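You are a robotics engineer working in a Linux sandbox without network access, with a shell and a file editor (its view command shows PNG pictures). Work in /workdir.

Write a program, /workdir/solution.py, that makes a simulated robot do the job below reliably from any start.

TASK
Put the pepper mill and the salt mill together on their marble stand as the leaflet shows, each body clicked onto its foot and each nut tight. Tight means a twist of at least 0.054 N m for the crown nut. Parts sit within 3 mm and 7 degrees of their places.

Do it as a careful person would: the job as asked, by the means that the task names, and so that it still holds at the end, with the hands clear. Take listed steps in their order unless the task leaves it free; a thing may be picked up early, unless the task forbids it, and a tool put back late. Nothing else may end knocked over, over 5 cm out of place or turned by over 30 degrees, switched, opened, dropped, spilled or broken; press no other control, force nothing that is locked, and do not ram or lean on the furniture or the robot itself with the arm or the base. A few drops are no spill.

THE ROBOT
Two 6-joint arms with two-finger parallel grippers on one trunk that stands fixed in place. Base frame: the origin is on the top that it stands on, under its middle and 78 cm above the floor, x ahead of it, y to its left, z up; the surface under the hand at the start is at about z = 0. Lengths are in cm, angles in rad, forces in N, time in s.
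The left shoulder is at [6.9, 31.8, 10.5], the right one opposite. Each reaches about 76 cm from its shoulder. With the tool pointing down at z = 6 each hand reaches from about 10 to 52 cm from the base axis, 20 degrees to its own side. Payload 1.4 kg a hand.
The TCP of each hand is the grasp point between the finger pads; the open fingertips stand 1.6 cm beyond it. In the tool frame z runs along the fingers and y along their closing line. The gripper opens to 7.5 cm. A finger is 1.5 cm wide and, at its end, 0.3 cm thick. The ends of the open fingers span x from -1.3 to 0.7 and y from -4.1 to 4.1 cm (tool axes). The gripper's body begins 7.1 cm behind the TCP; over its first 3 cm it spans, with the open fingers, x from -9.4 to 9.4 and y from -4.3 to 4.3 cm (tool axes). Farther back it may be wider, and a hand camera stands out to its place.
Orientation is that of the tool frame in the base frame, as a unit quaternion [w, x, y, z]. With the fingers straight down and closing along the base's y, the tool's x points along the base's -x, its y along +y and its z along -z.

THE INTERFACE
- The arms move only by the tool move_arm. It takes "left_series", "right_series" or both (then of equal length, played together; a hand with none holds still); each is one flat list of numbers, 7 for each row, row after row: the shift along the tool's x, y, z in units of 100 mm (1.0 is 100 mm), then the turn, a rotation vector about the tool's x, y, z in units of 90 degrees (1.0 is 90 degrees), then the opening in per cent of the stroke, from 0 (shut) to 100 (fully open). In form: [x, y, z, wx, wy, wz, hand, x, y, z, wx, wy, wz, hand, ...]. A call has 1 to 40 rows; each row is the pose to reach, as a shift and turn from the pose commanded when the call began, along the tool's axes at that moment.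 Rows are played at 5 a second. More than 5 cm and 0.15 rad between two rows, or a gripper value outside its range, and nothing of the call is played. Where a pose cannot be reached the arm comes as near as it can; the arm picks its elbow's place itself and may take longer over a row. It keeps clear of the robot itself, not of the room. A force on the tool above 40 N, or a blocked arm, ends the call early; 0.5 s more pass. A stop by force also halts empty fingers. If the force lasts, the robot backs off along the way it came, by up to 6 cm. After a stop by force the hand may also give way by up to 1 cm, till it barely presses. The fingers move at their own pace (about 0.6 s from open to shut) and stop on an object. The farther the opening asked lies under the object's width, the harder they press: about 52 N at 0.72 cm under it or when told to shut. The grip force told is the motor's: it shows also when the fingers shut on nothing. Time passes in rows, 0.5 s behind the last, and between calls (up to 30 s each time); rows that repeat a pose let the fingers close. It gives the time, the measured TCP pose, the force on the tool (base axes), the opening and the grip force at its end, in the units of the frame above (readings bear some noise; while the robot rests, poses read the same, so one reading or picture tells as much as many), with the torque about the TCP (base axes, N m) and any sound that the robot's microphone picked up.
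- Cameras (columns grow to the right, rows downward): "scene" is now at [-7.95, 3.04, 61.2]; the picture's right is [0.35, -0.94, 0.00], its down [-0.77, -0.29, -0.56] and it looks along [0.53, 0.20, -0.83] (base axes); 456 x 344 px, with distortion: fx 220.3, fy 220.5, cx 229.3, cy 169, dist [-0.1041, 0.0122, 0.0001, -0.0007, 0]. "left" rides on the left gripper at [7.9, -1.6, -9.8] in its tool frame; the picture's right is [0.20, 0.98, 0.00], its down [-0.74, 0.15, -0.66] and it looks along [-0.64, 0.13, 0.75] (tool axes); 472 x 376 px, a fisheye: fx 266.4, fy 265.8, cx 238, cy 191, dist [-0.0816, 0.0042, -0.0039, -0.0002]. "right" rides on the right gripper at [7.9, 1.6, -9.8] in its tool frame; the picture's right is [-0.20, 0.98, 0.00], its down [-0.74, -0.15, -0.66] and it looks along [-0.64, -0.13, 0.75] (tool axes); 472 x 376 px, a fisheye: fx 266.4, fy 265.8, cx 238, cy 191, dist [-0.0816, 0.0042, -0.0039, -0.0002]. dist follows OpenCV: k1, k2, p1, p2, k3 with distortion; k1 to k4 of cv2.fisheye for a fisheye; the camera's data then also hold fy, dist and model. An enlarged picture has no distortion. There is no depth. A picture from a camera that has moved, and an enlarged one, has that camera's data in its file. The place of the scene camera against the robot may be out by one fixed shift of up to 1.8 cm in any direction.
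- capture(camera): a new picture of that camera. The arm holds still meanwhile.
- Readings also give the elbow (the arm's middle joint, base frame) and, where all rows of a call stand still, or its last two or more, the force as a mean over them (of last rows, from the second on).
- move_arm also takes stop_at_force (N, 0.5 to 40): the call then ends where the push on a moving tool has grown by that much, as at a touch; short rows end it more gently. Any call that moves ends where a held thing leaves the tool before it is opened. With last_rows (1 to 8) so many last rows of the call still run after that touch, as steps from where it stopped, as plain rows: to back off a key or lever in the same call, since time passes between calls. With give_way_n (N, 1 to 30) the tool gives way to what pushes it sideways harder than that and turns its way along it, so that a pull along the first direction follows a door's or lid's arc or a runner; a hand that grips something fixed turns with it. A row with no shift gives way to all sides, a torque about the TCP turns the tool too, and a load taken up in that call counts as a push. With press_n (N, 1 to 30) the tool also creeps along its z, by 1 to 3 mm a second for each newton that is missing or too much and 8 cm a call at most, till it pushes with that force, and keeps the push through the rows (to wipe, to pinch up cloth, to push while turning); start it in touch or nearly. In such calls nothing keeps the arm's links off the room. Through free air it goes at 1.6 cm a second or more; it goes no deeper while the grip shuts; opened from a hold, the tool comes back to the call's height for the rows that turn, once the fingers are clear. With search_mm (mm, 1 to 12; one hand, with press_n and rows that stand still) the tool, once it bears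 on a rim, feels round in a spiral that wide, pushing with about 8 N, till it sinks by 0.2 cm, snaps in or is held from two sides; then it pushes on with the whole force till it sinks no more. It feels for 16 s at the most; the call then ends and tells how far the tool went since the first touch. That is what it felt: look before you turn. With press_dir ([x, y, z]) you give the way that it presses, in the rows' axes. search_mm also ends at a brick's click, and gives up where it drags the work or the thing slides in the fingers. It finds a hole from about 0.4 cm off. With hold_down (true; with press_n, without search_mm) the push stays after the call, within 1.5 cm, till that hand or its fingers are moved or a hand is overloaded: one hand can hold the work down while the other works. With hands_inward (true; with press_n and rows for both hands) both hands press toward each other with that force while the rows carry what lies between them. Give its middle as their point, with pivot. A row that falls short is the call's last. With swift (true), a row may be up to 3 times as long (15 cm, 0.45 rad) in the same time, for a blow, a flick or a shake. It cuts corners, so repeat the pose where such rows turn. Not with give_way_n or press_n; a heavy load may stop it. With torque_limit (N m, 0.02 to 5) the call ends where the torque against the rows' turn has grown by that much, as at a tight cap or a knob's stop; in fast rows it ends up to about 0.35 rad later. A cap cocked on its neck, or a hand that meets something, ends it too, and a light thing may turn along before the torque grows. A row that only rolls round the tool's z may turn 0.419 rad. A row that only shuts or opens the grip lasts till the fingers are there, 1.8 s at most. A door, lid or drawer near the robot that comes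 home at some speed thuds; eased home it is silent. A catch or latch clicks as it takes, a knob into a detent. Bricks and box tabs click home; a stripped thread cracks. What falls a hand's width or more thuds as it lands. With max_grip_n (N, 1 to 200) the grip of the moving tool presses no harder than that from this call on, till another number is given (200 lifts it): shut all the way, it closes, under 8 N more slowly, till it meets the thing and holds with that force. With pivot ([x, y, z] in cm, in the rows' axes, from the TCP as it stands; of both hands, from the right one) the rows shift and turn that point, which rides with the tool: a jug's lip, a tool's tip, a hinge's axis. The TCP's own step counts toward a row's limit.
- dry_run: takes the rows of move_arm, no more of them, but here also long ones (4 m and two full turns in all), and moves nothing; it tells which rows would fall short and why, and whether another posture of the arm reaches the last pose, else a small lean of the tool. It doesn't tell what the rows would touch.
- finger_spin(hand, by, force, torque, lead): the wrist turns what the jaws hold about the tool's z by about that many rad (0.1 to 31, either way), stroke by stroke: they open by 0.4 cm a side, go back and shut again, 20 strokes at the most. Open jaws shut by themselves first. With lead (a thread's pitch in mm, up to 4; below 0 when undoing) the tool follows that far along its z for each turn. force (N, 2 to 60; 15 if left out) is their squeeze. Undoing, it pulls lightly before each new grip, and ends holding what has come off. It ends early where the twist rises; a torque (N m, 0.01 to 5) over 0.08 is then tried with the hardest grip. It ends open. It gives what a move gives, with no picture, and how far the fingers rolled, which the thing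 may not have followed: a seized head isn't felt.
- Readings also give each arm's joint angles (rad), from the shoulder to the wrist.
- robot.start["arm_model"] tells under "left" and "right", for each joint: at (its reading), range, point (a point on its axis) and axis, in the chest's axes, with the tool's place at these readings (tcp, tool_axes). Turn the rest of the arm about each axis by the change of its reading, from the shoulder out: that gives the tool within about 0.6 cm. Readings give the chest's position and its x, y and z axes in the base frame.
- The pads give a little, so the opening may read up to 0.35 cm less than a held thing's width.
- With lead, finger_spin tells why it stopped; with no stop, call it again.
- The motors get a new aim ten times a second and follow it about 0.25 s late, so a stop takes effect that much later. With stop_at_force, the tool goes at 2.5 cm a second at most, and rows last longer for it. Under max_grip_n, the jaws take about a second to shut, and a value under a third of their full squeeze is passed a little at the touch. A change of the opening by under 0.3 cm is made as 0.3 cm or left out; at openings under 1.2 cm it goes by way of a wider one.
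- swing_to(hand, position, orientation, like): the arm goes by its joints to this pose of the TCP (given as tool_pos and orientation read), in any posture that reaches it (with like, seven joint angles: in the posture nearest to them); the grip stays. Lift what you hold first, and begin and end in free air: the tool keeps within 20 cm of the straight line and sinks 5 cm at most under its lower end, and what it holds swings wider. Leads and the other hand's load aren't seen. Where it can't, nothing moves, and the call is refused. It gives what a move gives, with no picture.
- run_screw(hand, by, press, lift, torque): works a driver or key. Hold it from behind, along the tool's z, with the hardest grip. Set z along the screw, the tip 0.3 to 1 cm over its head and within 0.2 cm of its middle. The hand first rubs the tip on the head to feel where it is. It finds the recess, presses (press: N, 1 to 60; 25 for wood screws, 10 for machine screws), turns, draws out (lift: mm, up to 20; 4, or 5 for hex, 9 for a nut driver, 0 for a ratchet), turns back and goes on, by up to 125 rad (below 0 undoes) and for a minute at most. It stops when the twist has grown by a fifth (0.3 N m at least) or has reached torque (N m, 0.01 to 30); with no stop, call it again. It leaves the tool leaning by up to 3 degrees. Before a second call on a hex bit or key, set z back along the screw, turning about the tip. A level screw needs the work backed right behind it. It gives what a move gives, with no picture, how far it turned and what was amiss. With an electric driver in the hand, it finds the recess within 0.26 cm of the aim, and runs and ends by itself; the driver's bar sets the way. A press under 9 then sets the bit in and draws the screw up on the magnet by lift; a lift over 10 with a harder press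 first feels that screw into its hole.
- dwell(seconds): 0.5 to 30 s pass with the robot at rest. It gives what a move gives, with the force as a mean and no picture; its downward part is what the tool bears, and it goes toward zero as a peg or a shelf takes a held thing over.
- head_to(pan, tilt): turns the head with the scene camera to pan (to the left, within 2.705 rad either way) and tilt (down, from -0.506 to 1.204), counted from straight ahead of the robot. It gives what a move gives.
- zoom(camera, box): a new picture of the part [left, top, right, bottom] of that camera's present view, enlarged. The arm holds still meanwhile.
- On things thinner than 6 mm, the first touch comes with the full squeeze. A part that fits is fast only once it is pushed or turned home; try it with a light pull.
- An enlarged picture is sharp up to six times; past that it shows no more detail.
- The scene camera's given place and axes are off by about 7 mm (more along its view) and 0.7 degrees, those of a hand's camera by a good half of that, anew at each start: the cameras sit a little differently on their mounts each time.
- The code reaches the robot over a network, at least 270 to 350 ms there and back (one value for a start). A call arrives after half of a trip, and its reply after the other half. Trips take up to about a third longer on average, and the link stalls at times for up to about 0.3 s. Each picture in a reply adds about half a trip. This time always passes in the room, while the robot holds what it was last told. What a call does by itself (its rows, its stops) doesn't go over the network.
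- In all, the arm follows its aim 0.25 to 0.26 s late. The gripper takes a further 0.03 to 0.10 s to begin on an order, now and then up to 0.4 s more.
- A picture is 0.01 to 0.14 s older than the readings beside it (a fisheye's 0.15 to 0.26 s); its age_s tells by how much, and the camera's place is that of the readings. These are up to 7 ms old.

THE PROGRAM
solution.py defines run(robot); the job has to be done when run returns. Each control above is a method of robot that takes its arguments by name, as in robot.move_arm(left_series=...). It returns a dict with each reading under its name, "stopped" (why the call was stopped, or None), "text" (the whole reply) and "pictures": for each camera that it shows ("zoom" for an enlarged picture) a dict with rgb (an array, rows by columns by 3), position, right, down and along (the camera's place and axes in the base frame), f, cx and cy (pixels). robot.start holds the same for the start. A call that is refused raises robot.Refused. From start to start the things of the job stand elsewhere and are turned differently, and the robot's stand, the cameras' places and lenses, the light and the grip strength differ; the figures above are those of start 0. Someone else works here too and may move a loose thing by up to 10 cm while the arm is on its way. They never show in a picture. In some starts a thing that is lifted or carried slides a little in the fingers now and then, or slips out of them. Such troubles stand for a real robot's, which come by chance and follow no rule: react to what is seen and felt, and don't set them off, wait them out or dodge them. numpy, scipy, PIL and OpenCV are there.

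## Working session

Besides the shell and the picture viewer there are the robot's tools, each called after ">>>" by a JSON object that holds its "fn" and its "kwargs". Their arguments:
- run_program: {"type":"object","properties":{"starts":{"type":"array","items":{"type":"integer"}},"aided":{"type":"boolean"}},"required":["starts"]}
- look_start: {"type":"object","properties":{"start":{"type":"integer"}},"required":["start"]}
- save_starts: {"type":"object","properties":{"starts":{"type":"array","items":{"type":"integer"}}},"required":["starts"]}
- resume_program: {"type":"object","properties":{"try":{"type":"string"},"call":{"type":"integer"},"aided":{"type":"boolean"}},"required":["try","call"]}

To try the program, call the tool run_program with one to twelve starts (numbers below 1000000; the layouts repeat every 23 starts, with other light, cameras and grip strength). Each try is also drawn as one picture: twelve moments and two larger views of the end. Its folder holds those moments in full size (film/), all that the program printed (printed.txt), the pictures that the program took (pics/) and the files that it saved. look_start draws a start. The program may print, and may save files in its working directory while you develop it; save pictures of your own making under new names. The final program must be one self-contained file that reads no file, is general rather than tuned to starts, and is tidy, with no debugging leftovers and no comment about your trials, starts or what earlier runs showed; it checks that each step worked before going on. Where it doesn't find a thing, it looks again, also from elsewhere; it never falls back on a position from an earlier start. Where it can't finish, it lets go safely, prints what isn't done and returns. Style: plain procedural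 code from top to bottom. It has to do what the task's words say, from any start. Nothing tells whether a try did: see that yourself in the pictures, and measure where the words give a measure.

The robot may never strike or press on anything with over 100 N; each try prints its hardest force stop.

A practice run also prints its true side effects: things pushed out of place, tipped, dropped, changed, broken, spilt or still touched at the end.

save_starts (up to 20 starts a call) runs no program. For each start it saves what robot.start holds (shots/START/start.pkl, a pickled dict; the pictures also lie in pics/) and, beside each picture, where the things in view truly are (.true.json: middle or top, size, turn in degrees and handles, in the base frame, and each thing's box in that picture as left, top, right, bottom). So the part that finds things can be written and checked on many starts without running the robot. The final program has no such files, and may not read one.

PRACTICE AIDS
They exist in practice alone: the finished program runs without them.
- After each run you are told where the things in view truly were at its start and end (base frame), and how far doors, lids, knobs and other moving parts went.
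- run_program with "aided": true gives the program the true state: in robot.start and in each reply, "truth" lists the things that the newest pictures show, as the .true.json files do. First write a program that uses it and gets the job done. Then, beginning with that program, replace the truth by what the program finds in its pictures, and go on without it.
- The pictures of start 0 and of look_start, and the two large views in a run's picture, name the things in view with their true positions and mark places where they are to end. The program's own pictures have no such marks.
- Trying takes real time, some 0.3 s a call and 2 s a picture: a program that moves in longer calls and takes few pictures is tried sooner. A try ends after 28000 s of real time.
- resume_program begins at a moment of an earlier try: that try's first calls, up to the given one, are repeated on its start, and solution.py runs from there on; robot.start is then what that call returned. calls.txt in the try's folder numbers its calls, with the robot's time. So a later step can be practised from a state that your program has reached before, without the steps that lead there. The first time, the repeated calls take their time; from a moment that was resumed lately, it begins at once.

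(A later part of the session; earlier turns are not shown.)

```bash
cd /workdir && cat src/4_survey.py src/5_parts.py
```

```text
# ---------------------------------------------------------------- calibration

WIDE = (0.8, 0.65, 0.5, 0.4, 0.27, 0.2, 0.13)


def bearing(point):
    out = point - S.arm.points[0]
    return np.arctan2(out[1], out[0])


def lookout(heading, distance=17, z=25, tilt=27 * DEG):
    """A pose above everything on the table, looking outward from the arm's base."""
    base = S.arm.points[0]
    return (np.array([base[0] + distance * np.cos(heading), base[1] + distance * np.sin(heading), z]),
            tool_axes(heading, tilt))


def rise_from_start():
    """Go straight up, then draw the hand in and to the left, out of the scene camera's view."""
    reset_aim()
    P, R = tool_pose()
    heading = bearing(P)
    move((P + UP * max(0, 14.5 - P[2]), R), (np.r_[P[:2], 25], tool_axes(heading, 30 * DEG)), lookout(heading))
    glide(*lookout(60 * DEG))


def calibrate_mount():
    """Find where the hand camera sits, from the outline of the open fingers."""
    for _ in range(3):
        P, R = tool_pose()
        cam = look(P + np.array([(0, -4.2, 1), (0, 4.2, 1), (-2, 0, -3)]) @ R.T, 1.5)
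        fingers = thing('fingers', P, R, width=S.width)
        for reach, depth in ((1.4, 1.6), (0.3, 0.6)):
            snap([cam], fingers, (), reach, ray_axes(cam, P), depth)
        refine([cam], [fingers], [slack([fingers], P, 0.5)])
        S.mount.pos = S.mount.pos - R.T @ (fingers.pos - P)
        if fingers.support > 0.62:
            return
        glide(*lookout(bearing(P) - 25 * DEG))
    raise Trouble('the fingers were not seen clearly')


def stand_pattern(grain):
    """The stand from above with some board round it, as logarithms of red/green and green/blue."""
    x, y = np.meshgrid(*[np.arange(-half - 1.4, half + 1.41, grain / 4) for half in STAND_HALF], indexing='ij')
    pattern = np.tile(np.float32([.15, .65]), x.shape + (1,))
    pattern[(np.abs(x) < STAND_HALF[0]) & (np.abs(y) < STAND_HALF[1])] = .05, .1
    for mill, colour in (('pepper', (.55, .35)), ('salt', (-.9, -.15))):
        aside = np.abs(y - SEAT_Y[mill])
        label = (np.abs(x - LABEL_X) < LABEL_HALF[0]) & (aside < LABEL_HALF[1])
        pattern[label | (np.abs(np.hypot(x, aside) - 2.77) < 0.2)] = colour
    return cv2.resize(pattern, None, fx=0.25, fy=0.25, interpolation=cv2.INTER_AREA)


def stand_guesses(cam, middle, grain=0.4):
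    """For each turn of the stand, the place where its colours match best; the likeliest first."""
    colours = np.log(cam.rgb.astype(np.float32) + 15)
    colours, pattern = colours[..., :2] - colours[..., 1:], stand_pattern(grain)
    u = np.arange(-52, 52, grain)
    plane, guesses = np.stack(np.meshgrid(u, u, [0], indexing='ij'), -1)[:, :, 0], []
    for yaw in np.arange(0, 360, 6) * DEG:
        places = middle + plane @ rot(UP * yaw).T
        pixels = project(cam, places)
        above = sample(colours, pixels) * in_frame(cam, pixels)[..., None]
        scores = cv2.matchTemplate(above, pattern, cv2.TM_CCOEFF_NORMED)
        corner = np.unravel_index(scores.argmax(), scores.shape)
        guesses.append((scores.max(), thing('stand', places[tuple(corner + np.array(pattern.shape[:2]) // 2)],
                                            rot(UP * yaw))))
    return sorted(guesses, key=lambda guess: -guess[0])


def fit_stand(cam, guess, reach):
    """The stand as a picture shows it, with the covariance of its pose; None if it is not seen clearly."""
    plain = hues(cam)
    for turn in sorted(box(*[(0, -5, 5)] * 3), key=np.linalg.norm)[:11]:
        stand = thing('stand', guess.pos, rot(turn * DEG) @ guess.R)
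        loose = [slack([stand], stand.pos, 2.0, 0.1)]
        snap([plain], stand, things(), reach, ray_axes(cam, stand.pos), 0.6 * reach)
        refine([plain], [stand], loose, things(), WIDE)
        stand.spread = refine([cam], [stand], loose, things(), (0.13, 0.1, 0.05))
        if stand.support > 0.85:
            return stand
    return None


def find_stand(z):
    """Search the scene camera's view for the stand, whose top is at z."""
    lens = S.lens['scene']
    ahead = lens.pos + lens.R[:, 2] * (z - lens.pos[2]) / lens.R[2, 2]
    for heading in (None, 100 * DEG, -20 * DEG):
        if heading:
            glide(*lookout(heading))
        for _, stand in stand_guesses(look(ahead, 42, 'scene'), ahead)[:2]:
            close = look(stand.pos, 10.5, 'scene')
            plain = hues(close)
            snap([plain], stand, things(), 1.5)
            for cam, widths in ((plain, WIDE), (close, WIDE[-2:])):
                refine([cam], [stand], [slack([stand], stand.pos, 1.0, [.01, .01, .1])], things(), widths)
            if stand.support > 0.65:
                pos = close.pos + (stand.pos - close.pos) * (z - close.pos[2]) / (stand.pos - close.pos)[2]
                return thing('stand', pos, rot(UP * yaw_of(stand)))
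    raise Trouble('the marble stand was not found')


def sight_stand(q, cam, reach):
    """Measure the hand camera's pose against the stand and refit the arm's errors. Tells whether that worked."""
    cam.pos, cam.R = hand_camera_pose(q)
    stand = fit_stand(cam, S.stand, reach)
    if stand:
        whiten = np.linalg.inv(np.linalg.cholesky(stand.spread + np.diag([.07] * 3 + [.004] * 3) ** 2))
        S.sights.append((q, (stand.pos - cam.pos) @ cam.R, cam.R.T @ stand.R, whiten))
        fit_errors()
    return bool(stand)


def fit_errors():
    def misses(x):
        errors, pos, R = x[:-4] * ERROR_SPREAD, x[-4:-1], rot(UP * x[-1])
        out = [x[:-4], [(pos[2] - BLOCK_THICK - STAND_THICK) / 0.5]]
        for q, seen_pos, seen_R, whiten in S.sights:
            eye, axes = hand_camera_pose(q, errors)
            out.append(whiten @ np.r_[eye + axes @ seen_pos - pos, rotvec(axes @ seen_R @ R.T)])
        return np.concatenate(out)

    x = np.r_[S.errors / ERROR_SPREAD, S.stand.pos, yaw_of(S.stand)]
    miss = misses(x)
    J = np.array([(misses(x + 1e-3 * e) - miss) / 1e-3 for e in np.eye(len(x))]).T
    for step in range(8):
        weight = 1 / np.sqrt(1 + (miss / 2) ** 2 * (step > 1))
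        x = x - np.linalg.solve(J.T @ (J * weight[:, None]), J.T @ (weight * miss))
        miss = misses(x)
    S.errors, S.stand.pos, S.stand.R = x[:-4] * ERROR_SPREAD, x[-4:-1], rot(UP * x[-1])


def calibrate_arm():
    """Look at the stand from several postures, the low ones last."""
    S.sights, unclear = [], []
    for turn, side, back, z, tilt in ((0, 0, 13, 25, 27), (40, 0, 6, 22, 30), (0, 8, 9, 23, 38), (-40, 0, 6, 22, 30),
                                      (0, -7, 9, 22, 20), (25, 0, 7, 14, 8), (-20, 0, 6, 14, 38), (0, 0, 3, 22, 22)):
        heading = bearing(S.stand.pos) + turn * DEG
        P = S.stand.pos + rot(UP * heading) @ [-back, side, 0]
        move((np.r_[P[:2], z], tool_axes(heading, tilt * DEG)))
        reach = 4.0 if len(S.sights) < 1 else 2.5 if len(S.sights) < 3 else 1.5
        cam = look(S.stand.pos + box((-4.6, 4.6), (-9, 9), [0]) @ S.stand.R.T, 0.5 + reach)
        if not sight_stand(S.q, cam, reach):
            unclear.append((S.q, cam))
    for q, cam in unclear:
        sight_stand(q, cam, 1.0)
    if len(S.sights) < 5:
        raise Trouble('the stand was not seen well enough to calibrate the arm')


def calibrate_scene():
    """Correct the scene camera's pose by the stand, which is now known."""
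    for turn, least in ((60, 0.86), (75, 0.75), (45, 0.65)):
        glide(*lookout(bearing(S.stand.pos) + turn * DEG, 32))
        cam, seen = look(S.stand.pos, 13, 'scene'), copy(S.stand)
        plain = hues(cam)
        snap([plain], seen, (), 4.0, ray_axes(cam, seen.pos), 2.5)
        refine([plain], [seen], [slack([seen], seen.pos, 1.5, [0, 0, .06])], (), WIDE)
        refine([cam], [seen], [slack([seen], seen.pos, 1.0, 0.014)], (), WIDE[3:])
        if seen.support > least:
            turn = S.stand.R @ seen.R.T
            S.lens['scene'].pos, S.lens['scene'].R = S.stand.pos + turn @ (cam.pos - seen.pos), turn @ cam.R
            return
    raise Trouble('the scene camera does not see the stand clearly')


def get_ready(robot):
    S.robot, S.parts, S.holders, S.held, S.area = robot, {}, {}, None, None
    learn_arm(robot.start)
    S.lens = {camera: camera_of(robot.start['pictures'][camera]) for camera in ('left', 'scene')}
    P, R = chain(S.q)[:2]
    S.mount = thing('mount', (S.lens['left'].pos - P) @ R, R.T @ S.lens['left'].R)
    rise_from_start()
    calibrate_mount()
    S.stand = find_stand(BLOCK_THICK + STAND_THICK)
    glide(*lookout(30 * DEG))
    calibrate_arm()
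    calibrate_scene()


# ---------------------------------------------------------------- finding the parts

def colours_at(cam, X, others):
    """Logarithms of red/green, green/blue and blue at those of the points that the camera sees."""
    X = X[in_frame(cam, project(cam, X)) & ~hidden_by_hand(cam, X)]
    for other in others:
        X = X[~hidden_by_turned(other, X, cam.pos)]
    if not len(X):
        return np.zeros((0, 3))
    r, g, b = np.log(sample(cam.rgb, project(cam, X)[None])[0] + 8.0).T
    return np.c_[r - g, g - b, b]


def circle(part, r, h, count=24):
    angle = np.arange(count) * 2 * np.pi / count
    return on_axis(part, h) + r * np.c_[np.cos(angle), np.sin(angle)] @ part.R[:, :2].T


def is_board(colours):
    return (np.abs(colours[:, :2] - S.board_colour) < [0.14, 0.22]).all(1)


def appearance(cams, part, others):
    """How much of the ground round a part is board, and the part's colour against that ground."""
    ground, colours = [], []
    r, h = {'shaft': (0.6, 2.2), 'ring': (1.45, 1.9)}.get(part.kind, (0.7 * radius(part.kind), 0.6 * height(part.kind)))
    below = thing('place', np.r_[core(part)[:2], board_z()])
    for cam in cams:
        around = colours_at(cam, circle(below, footprint(part.kind) + 0.6, 0), others + [part])
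        on_board = is_board(around)
        own = colours_at(cam, circle(part, r, h), others)
        ground += list(on_board)
        if len(own) > 8 and on_board.sum() > 2:
            colours.append(np.median(own, axis=0) - np.median(around[on_board], axis=0))
    return (np.mean(ground), np.median(colours, axis=0)) if colours else (0.0, np.zeros(3))


def mills_for(kind, colour):
    """The mills that a part of this colour may belong to."""
    wood = ['salt'] if colour[0] < -0.4 else ['pepper'] if colour[0] > 0.17 and colour[1] > 0.05 else []
    if kind in WOODEN:
        return wood
    if wood or colour[1] > (0.08 if kind == 'ring' else -0.08):
        return []
    if kind in ('ring', 'shaft'):
        return ['salt' if colour[2] > 0.2 else 'pepper']
    return list(MILLS)


def footprint(kind):
    return radius('holder' if kind == 'shaft' else kind)


def in_holder(part):
    return part.kind == 'shaft' and not lying(part)


def holder_under(shaft):
    return thing('holder', np.r_[on_axis(shaft, 1.2)[:2], board_z()])


def seen_score(cams, part, others, shifts, grain):
    """Match of a part's outline in all pictures that show it, for each shift."""
    total, views = np.zeros(len(shifts)), 0.6
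    centres, pieces = core(part) + shifts, [part, holder_under(part)] if in_holder(part) else [part]
    for cam in cams:
        seen = in_frame(cam, project(cam, centres), 8) & ~hidden_by_hand(cam, centres)
        for other in others:
            seen &= ~hidden_by_turned(other, centres, cam.pos)
        if seen.any():
            edges = np.vstack([outline(cam, piece, pieces, 3, False) for piece in pieces])
            edges = edges[(edges[:, :3] - part.pos) @ part.R[:, 2] < 5] if part.kind == 'shaft' else edges
            total = total + seen * match(cam, edges, shifts, grain)
            views = views + seen
    return total / views


def has_room(pos, kind, others):
    on_stand = np.abs((pos - S.stand.pos) @ S.stand.R)[..., :2] < np.add(STAND_HALF, footprint(kind) - 0.6)
    free = ~on_stand.all(-1)
    for other in others:
        free = free & (flat_distance(pos, other.pos) > footprint(kind) + footprint(other.kind) - 0.6)
    return free


def beyond_area(X):
    """How far points lie outside the area on which the parts were laid out."""
    return (X[..., :2] @ S.area[:, :2].T + S.area[:, 2]).max(-1)


def in_the_open(X):
    return (beyond_area(X) < 2) & (np.abs((X - S.stand.pos) @ S.stand.R)[..., :2] > np.add(STAND_HALF, 2)).any(-1)


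def on_its_side(kind, place, yaw):
    """A part lying on the board with its top end toward yaw; its own y axis is level."""
    part = thing(kind, np.zeros(3), rot(UP * yaw) @ rot([0, (94 if kind == 'shaft' else 90) * DEG, 0]))
    return copy(part, pos=place + radius(kind) * UP - core(part))


def candidates(cams, tiles, kind, others, fallen=False):
    """Things on the board that look like this kind of part, upright or else fallen; the likeliest first."""
    grain = 0.2 if radius(kind) < 1.2 else 0.3
    shifts, found = grid(3, grain), []
    for tile in tiles:
        guesses, free = [thing(kind, tile)], has_room(tile + shifts, kind, others)
        if fallen:
            guesses = [on_its_side(kind, tile, yaw) for yaw in np.arange(0, 360, 15) * DEG]
            free &= in_the_open(tile + shifts)
        if not free.any():
            continue
        scores = free * np.array([seen_score(cams, guess, [], shifts, grain) for guess in guesses])
        for _ in range(3):
            which, best = np.unravel_index(scores.argmax(), scores.shape)
            found.append(copy(guesses[which], pos=guesses[which].pos + shifts[best], score=scores.max()))
            scores[:, flat_distance(shifts, shifts[best]) < 1.5] = 0
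    parts = []
    for part in sorted(found, key=lambda p: -p.score):
        if part.score < 0.12 or len(parts) > 9:
            break
        if any(flat_distance(core(part), core(other)) < 1.5 for other in parts):
            continue
        ground, part.colour = appearance(cams, part, others)
        if ground > 0.45 and mills_for(kind, part.colour):
            shifts = grid(0.6, 0.1)
            scores = seen_score(cams, part, others, shifts, 0.15)
            part.pos, part.score = part.pos + shifts[scores.argmax()], scores.max() * min(1, ground / 0.7)
            parts.append(copy(part, fitted=False, clicked=False, fitting=None))
    return sorted(parts, key=lambda p: -p.score)


def find_lean(cams, shaft, others, reach):
    """Turn a shaft about its lower end to where its rod is seen."""
    leans, pivot = grid(reach, reach / 14) @ shaft.R.T, on_axis(shaft, 1.0)
    scores = np.zeros(len(leans))
    for cam in cams:
        edges = outline(cam, shaft, others, 2)
        for h in np.arange(4, 14, 1.5):
            piece = edges[np.abs((edges[:, :3] - shaft.pos) @ shaft.R[:, 2] - h) < 0.75]
            scores += match(cam, piece, leans * (h - 1), max(0.08, reach / 14 * h))
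    best = leans[(scores * (1 - 0.1 * (leans ** 2).sum(1) / reach ** 2)).argmax()]
    shaft.R = swing(shaft.R[:, 2], unit(shaft.R[:, 2] + best)) @ shaft.R
    shaft.pos = pivot - shaft.R[:, 2]


def board_view(heading):
    """A pose from which the hand camera sees the board down to its near edge."""
    return lookout(heading, 16, 22.5, 21 * DEG)


def study(part):
    """Look closely at what seems to be a part from two sides, and tell how it leans or which way it lies."""
    cams, middle = [], core(part)
    others = [t for t in things(part) if flat_distance(t.pos, part.pos) > 1]
    for turn in np.array([-30, 30]) * np.sign(bearing(middle) - bearing(tool_pose()[0])) * DEG:
        heading = bearing(middle) + turn
        if flat_distance(middle, S.arm.points[0]) > 21:
            glide(*raised(middle + rot(UP * heading) @ [-9, 0, 0], tool_axes(heading, 23 * DEG), 23))
        else:
            glide(*board_view(bearing(middle) - turn / 2))
        cams.append(look([part.pos, on_axis(part, height(part.kind))], 3.5))
    if lying(part) and part.kind != 'shaft':
        best = max((turned_about(part, middle, UP * turn) for turn in np.arange(0, 360, 10) * DEG),
                   key=lambda guess: sum(best_shift([cam], [guess], others, 1.8, cam.R)[1] for cam in cams))
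        part.pos, part.R = best.pos, best.R
    holder = [holder_under(part)] if in_holder(part) else []
    mark = thing('cone', part.pos, part.R) if part.kind == 'shaft' else part
    for cam in cams:
        cam.pos = cam.pos - best_shift([cam], holder + [mark], others, 1.8, cam.R)[0]
    if part.kind == 'shaft':
        find_lean(cams, part, others, 0.28)
    askew = np.array([.05, .05, 0]) * (part.kind == 'shaft' or lying(part))
    refine(cams, [part] + holder, [slack([part], on_axis(part, 1), 0.05, askew, part.R),
                                   *[slack([cam], part.pos, 0.2) for cam in cams]], others, WIDE[3:])


def things(but=None):
    """Everything that stands on the board or the stand."""
    return [t for t in [*S.parts.values(), *S.holders.values()] if t is not but and t is not S.held]


def follow_stand():
    """If the stand is no longer where it was, find it again."""
    travel(*lookout(bearing(S.stand.pos) + 60 * DEG, 32))
    cam, stand = look(S.stand.pos, 10.5, 'scene'), copy(S.stand)
    refine([cam], [stand], [slack([stand], stand.pos, 0.1)], things())
    if stand.support < 0.4:
        S.stand = find_stand(S.stand.pos[2])
        for part in S.parts.values():
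            if part.fitted:
                suppose_at(part, LEVEL[part.kind])


def board_tiles(cams):
    """The middles of those 6 cm squares within reach that show some of the board."""
    before = S.stand.pos + box((-6, -7, -8), range(-8, 9), [-STAND_THICK]) @ S.stand.R.T
    S.board_colour = np.median(np.vstack([colours_at(cam, before, things()) for cam in cams]), axis=0)[:2]
    tiles = []
    for tile in np.r_[S.stand.pos[:2], board_z()] + grid(42, 6):
        colours = np.vstack([colours_at(cam, tile + grid(4, 1), ()) for cam in cams])
        if 12 < flat_distance(tile, S.arm.points[0]) < 54 and is_board(colours).sum() > 0.12 * len(colours):
            tiles.append(tile)
    return tiles


def survey(attempt):
    """Look over the whole board, from other places at each attempt, and find the parts that are still loose."""
    cams = []
    for turn in np.arange(-48, 61, 18) + (0, 9, -5, 4, -9, 6, -3, -7)[attempt]:
        (glide if cams else travel)(*board_view(bearing(S.stand.pos) + turn * DEG))
        if S.opening < FULL_OPENING:
            set_jaws(FULL_OPENING)
        eye, axes = hand_camera_pose()
        cams.append(look(eye + axes @ [0, -4, 30], 15))
    S.parts, holders = {key: part for key, part in S.parts.items() if part.fitted}, S.holders
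    S.holders = {mill: holders[mill] for mill in holders if (mill, 'shaft') in S.parts}
    tiles = board_tiles(cams)
    for kind in ('body', 'foot', 'head', 'ring', 'shaft', 'spring', 'nut'):
        if all((mill, kind) in S.parts for mill in MILLS):
            continue
        for part in candidates(cams, tiles, kind, things()):
            mills = [mill for mill in mills_for(kind, part.colour) if (mill, kind) not in S.parts]
            if mills and has_room(part.pos, kind, things()):
                S.parts[mills[0], kind] = copy(part, mill=mills[0])
                if kind == 'shaft':
                    S.holders[mills[0]] = holder_under(part)
    S.holders = {**holders, **S.holders}
    if S.area is None:
        S.area = half_spaces(np.array([t.pos[:2] for t in things()] + [S.stand.pos[:2] + k for k in np.eye(2)]))
    for shaft in [part for part in S.parts.values() if part.kind == 'shaft' and not part.fitted]:
        study(shaft)
    return cams, tiles


def suspects(mill, kind, chosen, cams, tiles):
    """What may be a part: what the survey has chosen, then other upright things, then fallen ones."""
    yield from chosen
    for fallen in (False,) if kind in ('foot', 'head') else (False, True):
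        found = candidates(cams, tiles, kind, things() + ([] if fallen else chosen), fallen)
        yield from [copy(part, mill=mill) for part in found if mill in mills_for(kind, part.colour)][:2 + 2 * fallen]


def single_out(mill, kind, attempt):
    """Survey the board anew and study the suspects till one is clearly the part. Every other time, upright is favoured."""
    cams, tiles = survey(attempt)
    chosen, studied = [S.parts.pop((mill, kind))] if (mill, kind) in S.parts else [], []
    for part in suspects(mill, kind, chosen, cams, tiles):
        study(part)
        studied.append(part)
        if part.support > 0.87:
            break
    for part in sorted(studied, key=lambda p: 0.1 * (attempt % 2) * lying(p) - p.support)[:1]:
        if part.support > 0.5:
            S.parts[mill, kind] = part
            if in_holder(part):
                S.holders[mill] = holder_under(part)
```

```bash
cd /workdir && cat src/6_moves.py src/7_pick.py; cat dev/hooks.py dev/t_all.py dev/t_fall.py dev/mk.sh
```

```text
# ---------------------------------------------------------------- moving among the parts

def surface(part):
    """Points on a turned part, about 0.8 cm apart."""
    profile = PROFILE[part.kind]
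    section = np.vstack([np.linspace(a, b, int(np.linalg.norm(b - a) / 0.8) + 1, endpoint=False)
                         for a, b in zip(profile, np.roll(profile, -1, 0))])
    return np.vstack([circle(part, r, h, int(8 * r) + 3) for r, h in section])


def obstacles(*but):
    top = S.stand.pos + box(np.linspace(-4.6, 4.6, 10), np.linspace(-9, 9, 19), [0]) @ S.stand.R.T
    return np.vstack([top] + [surface(t) for t in things() if not any(t is b for b in but)])


def slide_room(part):
    """A long part may slide down between the fingers without falling out of them."""
    return 0.9 if height(part.kind) > 5 else 0.0


def clearance(poses, opening, cloud, held=None):
    """Least distance of the hand and what it holds from the cloud of points and from the board."""
    pieces = hand_pieces(opening)
    if held is not None:
        inside, ends = thing(held.kind, *held.hold), (-slide_room(held), height(held.kind))
        pieces.append(np.vstack([circle(inside, radius(held.kind), h, 10) for h in ends]))
    rear, pieces, gap = np.vstack(pieces[4:]), [half_spaces(piece) for piece in pieces], np.inf
    for P, R in poses:
        X = (cloud[flat_distance(cloud, P) < 20] - P) @ R
        gap = min([gap, (rear @ R[2]).min() + P[2] - board_z()]
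                  + [(X @ planes[:, :3].T + planes[:, 3]).max(1).min(initial=np.inf) for planes in pieces])
    return gap


def raised(P, R, z):
    """The pose lifted to at least z, and leaning outward as far as the arm needs to reach it."""
    if z <= P[2]:
        return P, R
    P, turn = np.r_[P[:2], z], rotvec(tool_axes(bearing(P), 54 * DEG) @ R.T)
    for share in np.linspace(0, 1, 11):
        if joint_room(posture_for(P, rot(turn * share) @ R)) > 0.04:
            return P, rot(turn * share) @ R
    raise Trouble('a pose is out of reach')


def travel(P, R, opening=None):
    """Go up, across and down to a pose, at the lowest height that clears everything."""
    S.drift = np.zeros(3)
    ends, cloud, best = [S.q, reachable_posture(P, R)], obstacles(), (-np.inf, None)
    opening = S.opening if opening is None else opening
    width = S.width if S.held else max(opening, S.width)
    needed = min(1.8, clearance([tool_pose(q) for q in ends], width, cloud, S.held) - 0.1)
    for z in np.arange(min(tool_pose()[0][2], P[2]), 33, 1.5):
        try:
            rise, fall = ([q] + postures_along(q, [raised(*tool_pose(q), z)], 3.2) for q in ends)
        except Trouble:
            continue
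        postures = rise[1:] + postures_between(rise[-1], fall[-1]) + fall[-2::-1]
        if min(map(joint_room, postures)) < -0.03:
            continue
        gap = clearance([tool_pose(q) for q in postures], width, cloud, S.held)
        best = max(best, (gap, postures), key=lambda b: b[0])
        if gap >= needed:
            break
    if best[0] < min(needed, 0.5):
        raise Trouble('there is no free way for the hand')
    play(aims_along(best[1]), [opening] * len(best[1]))


def shoulder_arc(about):
    """How the point `about` (tool frame) moves for each rad of the shoulder."""
    P, R = chain(S.q)[:2]
    return jacobian(S.q, P + R @ about)[:3, 1]


def miss_below(goal, about):
    """By how much the shoulder's arc would carry the point `about` past the goal."""
    P, R = tool_pose()
    miss, arc = goal - P - R @ about, shoulder_arc(about)
    return (miss - arc * miss[2] / arc[2])[:2]


def trim(goal, about, tolerance):
    """Aim the shoulder's arc at the goal. The wrist is rocked less and less, which overcomes its friction."""
    bias = np.array([-.0035, -.002, 0])
    for _ in range(2):
        miss = miss_below(goal, about)
        P, R = chain(S.q)[:2]
        J, arc = jacobian(S.q, P + R @ about)[:, 3:], shoulder_arc(about)
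        A = np.vstack([J[:2] - np.outer(arc[:2] / arc[2], J[2]), 2.5 * J[3:]])
        wrist = S.q[3:] + np.linalg.lstsq(A, np.r_[miss, 0, 0, 0], rcond=None)[0]
        play([np.r_[(S.q - DROOP)[:3], wrist + bias + swing_size * FRICTION[3:]]
              for swing_size in np.repeat([1.4, -1.3, 1.15, -1.0, 0.85, -0.6, 0], 2)[:-1]])
        if np.linalg.norm(miss_below(goal, about)) < tolerance:
            return
        bias += 0.5 * (wrist - S.q[3:])


def dip(depth, about):
    """Lower the hand by the shoulder alone; friction holds the other joints."""
    turn, rest = -depth / shoulder_arc(about)[2], S.q - DROOP
    count = int(abs(depth) / 0.2) + 2
    play([rest + np.eye(6)[1] * (turn * u + np.sign(turn) * FRICTION[1]) for u in np.linspace(0, 1, count)])


def pushing(force, about):
    """The change of aim that makes the point `about` push with this force (N)."""
    P, R = chain(S.q)[:2]
    return jacobian(S.q, P + R @ about)[:3].T @ force / 100 / STIFFNESS


# ---------------------------------------------------------------- picking up

# Height of the fingertips on the part, its width there, opening to come with, squeeze (N), tilts (degrees).
GRIP = {
    'foot': SimpleNamespace(h=0.65, width=5.0, opening=6.8, force=35, tilts=(18, 24, 30)),
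    'shaft': SimpleNamespace(h=7.0, width=0.6, opening=4.0, force=25, tilts=(35, 40)),
    'ring': SimpleNamespace(h=1.6, width=3.2, opening=5.0, force=35, tilts=(42, 39)),
    'spring': SimpleNamespace(h=1.6, width=1.16, opening=3.0, force=22, tilts=(36, 40)),
    'body': SimpleNamespace(h=3.4, width=4.5, opening=7.0, force=45, tilts=(32, 36)),
    'head': SimpleNamespace(h=0.8, width=5.05, opening=7.0, force=35, tilts=(25, 30)),
    'nut': SimpleNamespace(h=0.4, width=1.68, opening=3.4, force=25, tilts=(24, 28)),
}
# With this tilt against its axis a fallen part can be taken straight to its mill.
LOW_TILT = 58 * DEG


def grip_point(part):
    """Where the fingertips go: to a part's axis, or a little under it if the part lies on its side."""
    grip = GRIP[part.kind]
    return on_axis(part, grip.h) - lying(part) * np.clip(grip.width / 3, 0.45, 0.8) * UP


def grasp_pose(part, heading, tilt):
    """The heading and the tilt count in the part's own frame."""
    R = part.R @ tool_axes(heading, tilt)
    return grip_point(part) - R @ TIP, R


def hover_pose(part, heading, tilt):
    """Just above the part, or just before a standing shaft."""
    P, R = grasp_pose(part, heading, tilt)
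    if in_holder(part):
        return P + rot(UP * heading) @ [-3.5, 0, 2.5], R
    return P + UP * (radius(part.kind) + 2 if lying(part) else height(part.kind) - GRIP[part.kind].h + 1.3), R


def overhang(P, R):
    """How far the hand stands out over the surroundings, beyond the area of the parts."""
    return max(0, beyond_area(P + box((-9.5, 1.3), (-5.5, 5.5), [-7]) @ R.T).max() - 5)


def share_seen(eye, part, others):
    X = circle(part, radius(part.kind), 0.3, 12)
    return 1 - np.any([X[:, 0] > np.inf] + [hidden_by_turned(other, X, eye) for other in others], axis=0).mean()


def heading_merit(mill, heading):
    """At a mill the hand should point outward, yet crosswise to the scene camera's view."""
    view = unit((seat(mill) - S.lens['scene'].pos) * [1, 1, 0])
    return 2 * min(abs(np.cross(view, rot(UP * heading)[:, 0])[2]), 0.8) - 0.8 * (heading - bearing(seat(mill))) ** 2


def ways_to_grip(part):
    """Headings and tilts, each with its drawback."""
    if lying(part):
        return ([(0, LOW_TILT, 0)] + [(0, tilt, 1.3) for tilt in np.arange(75, 126, 10) * DEG]
                + [(np.pi, tilt, 1.3) for tilt in np.arange(-105, -54, 10) * DEG])
    return [(bearing(part.pos) + turn, tilt * DEG, 0.3 * (abs(turn) + rank))
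            for rank, tilt in enumerate(GRIP[part.kind].tilts) for turn in np.arange(-84, 85, 12) * DEG]


def plan_grasp(part, ways):
    """The heading and tilt with the most room and a free view."""
    cloud, plans = obstacles(part), []
    for heading, tilt, drawback in ways:
        hover, (P, R) = hover_pose(part, heading, tilt), grasp_pose(part, heading, tilt)
        poses = [hover, ((hover[0] + P) / 2, R), (P, R), (P + 3 * UP, R)]
        room = min(joint_room(posture_for(*pose)) for pose in poses)
        if room > 0.04:
            gap = clearance(poses, GRIP[part.kind].opening, cloud)
            view = share_seen(hover[0] + R @ S.mount.pos, part, things(part))
            merit = min(gap, 2.2) + 5 * min(room, 0.2) + view - 0.3 * overhang(P, R) - drawback
            if in_holder(part):
                merit += max(heading_merit(part.mill, heading + k) for k in np.arange(-2, 3) * np.pi / 2)
            plans.append((merit - 10 * (gap < 0.2), heading, tilt))
    if not plans or max(plans)[0] < -5:
        raise Trouble(f'there is no room to grip {name(part)}')
    return max(plans)[1:]


def sight_loose(part, reach):
    """Measure a loose part afresh with the hand camera."""
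    cam = look([part.pos, on_axis(part, height(part.kind))], radius(part.kind) + 0.5 + reach)
    if part.kind == 'shaft':
        both = [part, S.holders[part.mill]] if in_holder(part) else [part]
        marks = both if in_holder(part) else [thing('cone', part.pos, part.R)]
        shift = best_shift([cam], marks, things(part), reach, np.eye(3), 0.2)[0]
        for item in both:
            item.pos = item.pos + shift
        find_lean([cam], part, things(), 0.1 if lying(part) else 0.04)
        refine([cam], both, [slack([part], on_axis(part, 1), 0.05, [.02, .02, 0], part.R),
                             slack(both, part.pos, [.2, .2, .1])], things())
    else:
        # A fallen spring's ragged outline does not tell its distance, so it is kept on the board.
        rise = np.array([1, 1, not (part.kind == 'spring' and lying(part))])
        snap([cam], part, things(), reach, depth=reach * rise[2] * (0.6 if part.kind in WOODEN else 0.25))
        refine([cam], [part], [slack([part], core(part), 0.3 * rise, 0.08 * lying(part) * UP)], things())
    if part.support < (0.65 if part.kind == 'shaft' else 0.4 if lying(part) else 0.58):
        raise Trouble(f'{name(part)} is not where it was')


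def hold(part):
    """Note where the part now sits in the hand."""
    P, R = tool_pose()
    part.hold = (part.pos - P) @ R, R.T @ part.R


def off_middle(part):
    """How far a held part seems to be from the middle of the jaws."""
    return (part.hold[0] + GRIP[part.kind].h * part.hold[1][:, 2])[1]


def gripped(part):
    """Whether the jaws have stopped on the part; their pads give a little."""
    width = GRIP[part.kind].width
    return abs(S.width + 0.1 - width) < 0.2 + 0.18 * width


def off_grip(part):
    P, R = tool_pose()
    return grip_point(part) - P - R @ TIP


def grasp(part, heading, tilt, sight):
    """Bring the open fingers round a part, guided by the function `sight`, and shut them."""
    for _ in range(3):
        sight(part, 0.6)
        if np.linalg.norm(off_grip(part)) < 0.45:
            break
        move(grasp_pose(part, heading, tilt))
    if np.linalg.norm(off_grip(part)) > 1:
        raise Trouble(f'the hand does not come to {name(part)}')
    if np.linalg.norm(miss_below(grip_point(part), TIP)) > 0.14:
        trim(grip_point(part), TIP, 0.14)
    if abs(off_grip(part)[2]) > 0.15:
        dip(-off_grip(part)[2], TIP)
    set_jaws(0, max_grip_n=GRIP[part.kind].force)
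    if not gripped(part):
        raise Trouble(f'{name(part)} was not gripped')
    hold(part)
    part.hold[0][1] -= off_middle(part)
    S.held = part


def pick(part, ways):
    """Take a part from the board in one of these ways. Tells whether the hold is fit for putting it on its mill."""
    heading, tilt = plan_grasp(part, ways)
    travel(*hover_pose(part, heading, tilt), GRIP[part.kind].opening)
    sight_loose(part, 2.0)
    move(hover_pose(part, heading, tilt), grasp_pose(part, heading, tilt), step=1.5)
    grasp(part, heading, tilt, sight_loose)
    P, R = tool_pose()
    part.home = part.pos, R, part.R[:, 2] if lying(part) else UP
    move((P + 3.5 * (UP if lying(part) else part.R[:, 2]), R), step=1.2)
    return 0 < tilt <= LOW_TILT




# ---- dev hooks
import pickle, time, gzip, base64, copy as pycopy, traceback
np.set_printoptions(precision=2,suppress=True,linewidth=200)
DEV=SimpleNamespace(log=[],n=0,base=0,shots=0,t0=time.time(),last={},off=False,views=[],truth=[],known={},quiet=False,f=open('trace.txt','w'))
def say(*a): print(f"[{DEV.n+DEV.base} {DEV.last.get('time_s',0):.0f}s]",*a,flush=True,file=DEV.f)
_print=print
def print(*a,**k):
    if 'file' not in k: say('PRINT',*a)
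    _print(*a,**k)
class Tap:
    def __init__(s,r): s.r=r; s.start=r.start; s.Refused=r.Refused; DEV.log.append(('start',{},dict(r.start))); DEV.last=r.start
    def __getattr__(s,n):
        def f(**k):
            try: r=getattr(s.r,n)(**k)
            except s.Refused as e:
                say('REFUSED',n,e); DEV.n+=1; DEV.log.append((n,k,str(e))); raise
            DEV.n+=1
            q=dict(r);q['pictures']={c:dict(p,rgb=cv2.imencode('.jpg',p['rgb'],[1,95])[1]) for c,p in r.get('pictures',{}).items()}
            DEV.log.append((n,k,q))
            if 'time_s' in r: DEV.last=r
            if 'truth' in r and n=='zoom':
                if DEV.truth and DEV.tt==DEV.n-1: DEV.truth=r['truth']+[t for t in DEV.truth if not any(t['name']==u['name'] and t['centre']==u['centre'] for u in r['truth'])]
                else: DEV.truth=r['truth']
                DEV.tt=DEV.n
            if r.get('stopped'): say('STOPPED',n,r['stopped'])
            for l in r['text'].split('\n'):
                if not l.startswith(('time_s','left','right','chest','head pan')) and 'times; it has' not in l and 'stops so far' not in l: say('   TEXT',l[:300])
            return r
        return f
def dump():
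    if not DEV.off: pickle.dump(DEV.log,open('log.pkl','wb'));pickle.dump(DEV.views,open('views.pkl','wb'))
def slim(c):
    if not hasattr(c,'jpg'): c.jpg=cv2.imencode('.jpg',c.rgb,[1,95])[1]
    return SimpleNamespace(**{k:v if k=='jpg' else pycopy.copy(v) for k,v in vars(c).items() if k not in('image','fields','rgb')})
def state():
    for l in S.lens.values(): l.rgb=l.image=None
    return pickle.dumps({k:v for k,v in vars(S).items() if k not in('robot','sights')})
_look=look
DEV.cams=[]
def look(*a):
    c=_look(*a);DEV.cams=DEV.cams[-1:]+[c];DEV.views.append(SimpleNamespace(n=DEV.n+DEV.base,fn='look',cams=[slim(c)],args=a));return c
def logged(fn,count):
    f=globals()[fn]
    def g(part,reach):
        v=SimpleNamespace(fn=fn,key=(part.mill,part.kind),reach=reach,pre=state())
        try: return f(part,reach)
        finally:
            v.n=DEV.n+DEV.base;v.post=state();v.truth=DEV.truth;v.cams=[slim(c) for c in DEV.cams[-count:]];DEV.views.append(v)
    globals()[fn]=g
logged('watch',2);logged('sight_loose',1)
def checkpoint(tag):
    d={k:v for k,v in vars(S).items() if k!='robot'}
    for l in d['lens'].values(): l.rgb=l.image=None
    pickle.dump(d,open(f'ck_{DEV.n+DEV.base:04d}_{tag}.pkl','wb'))
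def restore(robot,b):
    vars(S).update(pickle.loads(gzip.decompress(base64.b64decode(b)))); S.robot=robot
def true_of(part):
    DEV.ts=np.r_[np.round((S.stand.pos[:2]-[39.5,30.2])/5)*5+[39.5,30.2],5.6]
    c=(on_axis(part,height(part.kind)/2)-S.stand.pos)@S.stand.R+DEV.ts;ts=[t for t in DEV.truth if part.kind in t['name'] and 'size' in t and 'holder' not in t['name']]
    if not ts: return ''
    t=min(ts,key=lambda t:np.linalg.norm(c-t['centre']))
    return f"| E{c-t['centre']} y{t['yaw']:.0f} t{t['tilt']} L{t['foot_top_z'][0]-5.6:.1f}"
def wrap(n,after,before=None):
    f=globals()[n]
    def g(*a,**k):
        b=before(*a,**k) if before else None;r=None
        try:
            r=f(*a,**k);return r
        finally: after(b,r,*a,**k)
    globals()[n]=g
def _w0(part,reach):
    if part is S.held: carried(part)
    return part.pos.copy()
wrap('sight_loose',lambda p0,r,part,reach:say('sight',part.kind,'d',part.pos-p0,'z',round(part.pos[2]-board_z(),2),'s',round(part.support,2),'off',off_grip(part),true_of(part)),lambda part,reach:part.pos.copy())
wrap('watch',lambda p0,r,part,reach:say('watch',part.kind,'d',part.pos-p0,'L',round(level_of(part),2),'off',(part.pos-seat(part.mill))[:2],'lean',(part.R[:2,2]/DEG).round(1),'tip',(gate_point(part,ROD_TOP)-seat(part.mill))[:2] if level_of(part)>8 else '','s',round(getattr(part,'support',0),2),round(getattr(part,'score',0),2),[round(float(getattr(t,'support',0)),1) for t in (S.stand,S.parts[part.mill,'shaft'])],true_of(part)),_w0)
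wrap('trim',lambda a,r,goal,about,tolerance:say('trim',a[0],'->',miss_below(goal,about),DEV.n-a[1]),lambda goal,about,tolerance:(miss_below(goal,about),DEV.n))
wrap('dip',lambda z,r,depth,about:say('dip',round(depth,2),round(z-tool_pose()[0][2],2)),lambda *a:tool_pose()[0][2])
wrap('click_home',lambda z,r,*a:say('click',r,[l[2]['left_wrist_force'][2] for l in DEV.log[z:]]),lambda *a:len(DEV.log))
wrap('twirl',lambda z,r,*a:say('twirl',round(z-tool_pose()[0][2],2)),lambda *a:tool_pose()[0][2])
wrap('pick',lambda z,r,part,ways:say('== picked',name(part),r,S.width,'heading',round(heading_of(tool_pose()[1])/DEG)))
wrap('plan_grasp',lambda z,r,part,ways:lying(part) and say('plan',r and np.array(r)/DEG,'yaw',round(np.arctan2(part.R[1,2],part.R[0,2])/DEG)))
wrap('lay_ready',lambda z,r,part:say('laid',part.home[0]-S.stand.pos,part.home[2]))
def _st(part):
    return SimpleNamespace(fn='study',key=(part.mill,part.kind),pre=state(),part=pycopy.deepcopy(part))
def _st1(v,r,part):
    v.n=DEV.n+DEV.base;v.post=state();v.truth=DEV.truth;v.cams=[slim(c) for c in DEV.cams[-2:]];v.after=pycopy.deepcopy(part);DEV.views.append(v)
    say('study',part.kind,core(part)-S.stand.pos,'axis',part.R[:,2],'score',round(part.score,2),'s',round(getattr(part,'support',0),2),true_of(part))
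wrap('study',_st1,_st)
def _ff(mill,kind,chosen,cams,tiles):
    DEV.views.append(SimpleNamespace(n=DEV.n+DEV.base,fn='fallen',key=(mill,kind),pre=state(),truth=DEV.truth,cams=[slim(c) for c in cams]))
wrap('suspects',lambda *a:0,_ff)
wrap('plan_fitting',lambda z,R,part:say('fit heading',None if R is None else round(heading_of(R)/DEG)))
wrap('survey',lambda z,r,a:say('survey',len(S.parts),' '.join(f'{m[0]}{k}{(p.pos[:2]-S.stand.pos[:2]).round(1)}' for (m,k),p in S.parts.items() if not p.fitted)))
wrap('get_ready',lambda z,r,robot:say('ready',getattr(S,'stand',None) and S.stand.pos,len(getattr(S,'sights',[])),S.mount.pos,S.lens['scene'].pos))
wrap('install',lambda z,r,m,k:None,lambda m,k:(say('#### install',m,k),checkpoint(m[0]+k)))
_run=run
def run(robot):
    try:
        if 'CK' in globals():
            tap=Tap(robot);restore(tap,CK)
            globals()['get_ready']=lambda r:None
            _i=install
            globals()['install']=lambda m,k:None if (m,k) in S.parts and S.parts[m,k].fitted else _i(m,k)
            _run(tap)
        else: _run(Tap(robot))
    except Exception: say(traceback.format_exc());raise
    finally: say('real',round(time.time()-DEV.t0),'cpu',round(time.process_time()));dump()

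def run(robot):
    tap=Tap(robot)
    try:
        get_ready(tap)
        rng=np.random.default_rng(int(robot.start['pictures']['scene']['rgb'].sum())%100000)
        _put=put_on;_play=play
        def topple(part):
            globals()['put_on']=_put
            if part.kind=='shaft':
                R=plan_fitting(part)
                def dropper(aims,openings=None,**k):
                    globals()['play']=_play
                    i=min(int(rng.integers(4,12)),len(aims)-2);w=S.width+.35
                    S.held=None;aims=aims[:i+4]
                    return _play(aims,[0]*i+[w]*(len(aims)-i))
                globals()['play']=dropper
                travel(*pose_holding(part,on_mill(part.mill,arrival_level(part)),R))
            else:
                P,R=tool_pose();cloud=obstacles()
                for _ in range(200):
                    a=rng.uniform(0,6.3);R1=rot(np.array([np.cos(a),np.sin(a),0])*rng.uniform(55,70)*DEG)@R
                    X=np.r_[P[:2]+rng.uniform(-5,5,2),board_z()+radius(part.kind)+2.5]
                    P1=X-R1@TIP
                    if beyond_area(X)<0 and in_the_open(X) and joint_room(posture_for(P1,R1))>.1 and clearance([(P1,R1)],S.width+1,cloud,part)>.7:
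                        travel(P1,R1);break
                S.held=None;set_jaws(min(S.width+1.4,7.5))
            raise Trouble('TOPPLED '+name(part))
        mills=list(rng.permutation(MILLS));mill=str(mills.pop())
        steps=list(LEVEL)
        while steps:
            kind=steps.pop(0)
            if kind not in('foot','head') and (kind!='shaft' or mills) and rng.random()<(.65 if kind=='shaft' else .85): globals()['put_on']=topple
            try: install(mill,kind);say('DONE',mill,kind)
            except Trouble as t:
                globals()['put_on']=_put
                print('FAILED',t);draw_back(False)
                if kind=='shaft' and mills: mill=str(mills.pop());steps=list(LEVEL)
                elif kind not in('ring','spring'): break
        draw_back(False)
    except Exception: say(traceback.format_exc());raise
    finally: say('real',round(time.time()-DEV.t0),'cpu',round(time.process_time()));dump()
#!/bin/bash
# mk.sh TEST [checkpoint.pkl]
cd /workdir; cat src/*.py dev/hooks.py > solution.py
if [ -n "$2" ]; then python3 -c "
import gzip,base64,re;print('CK=',base64.b64encode(gzip.compress(open('$2','rb').read())));print('DEV.base=',int(re.search(r'ck_(\d+)','$2').group(1)))" >> solution.py; fi
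cat dev/$1.py >> solution.py; python3 -m py_compile solution.py; date
```

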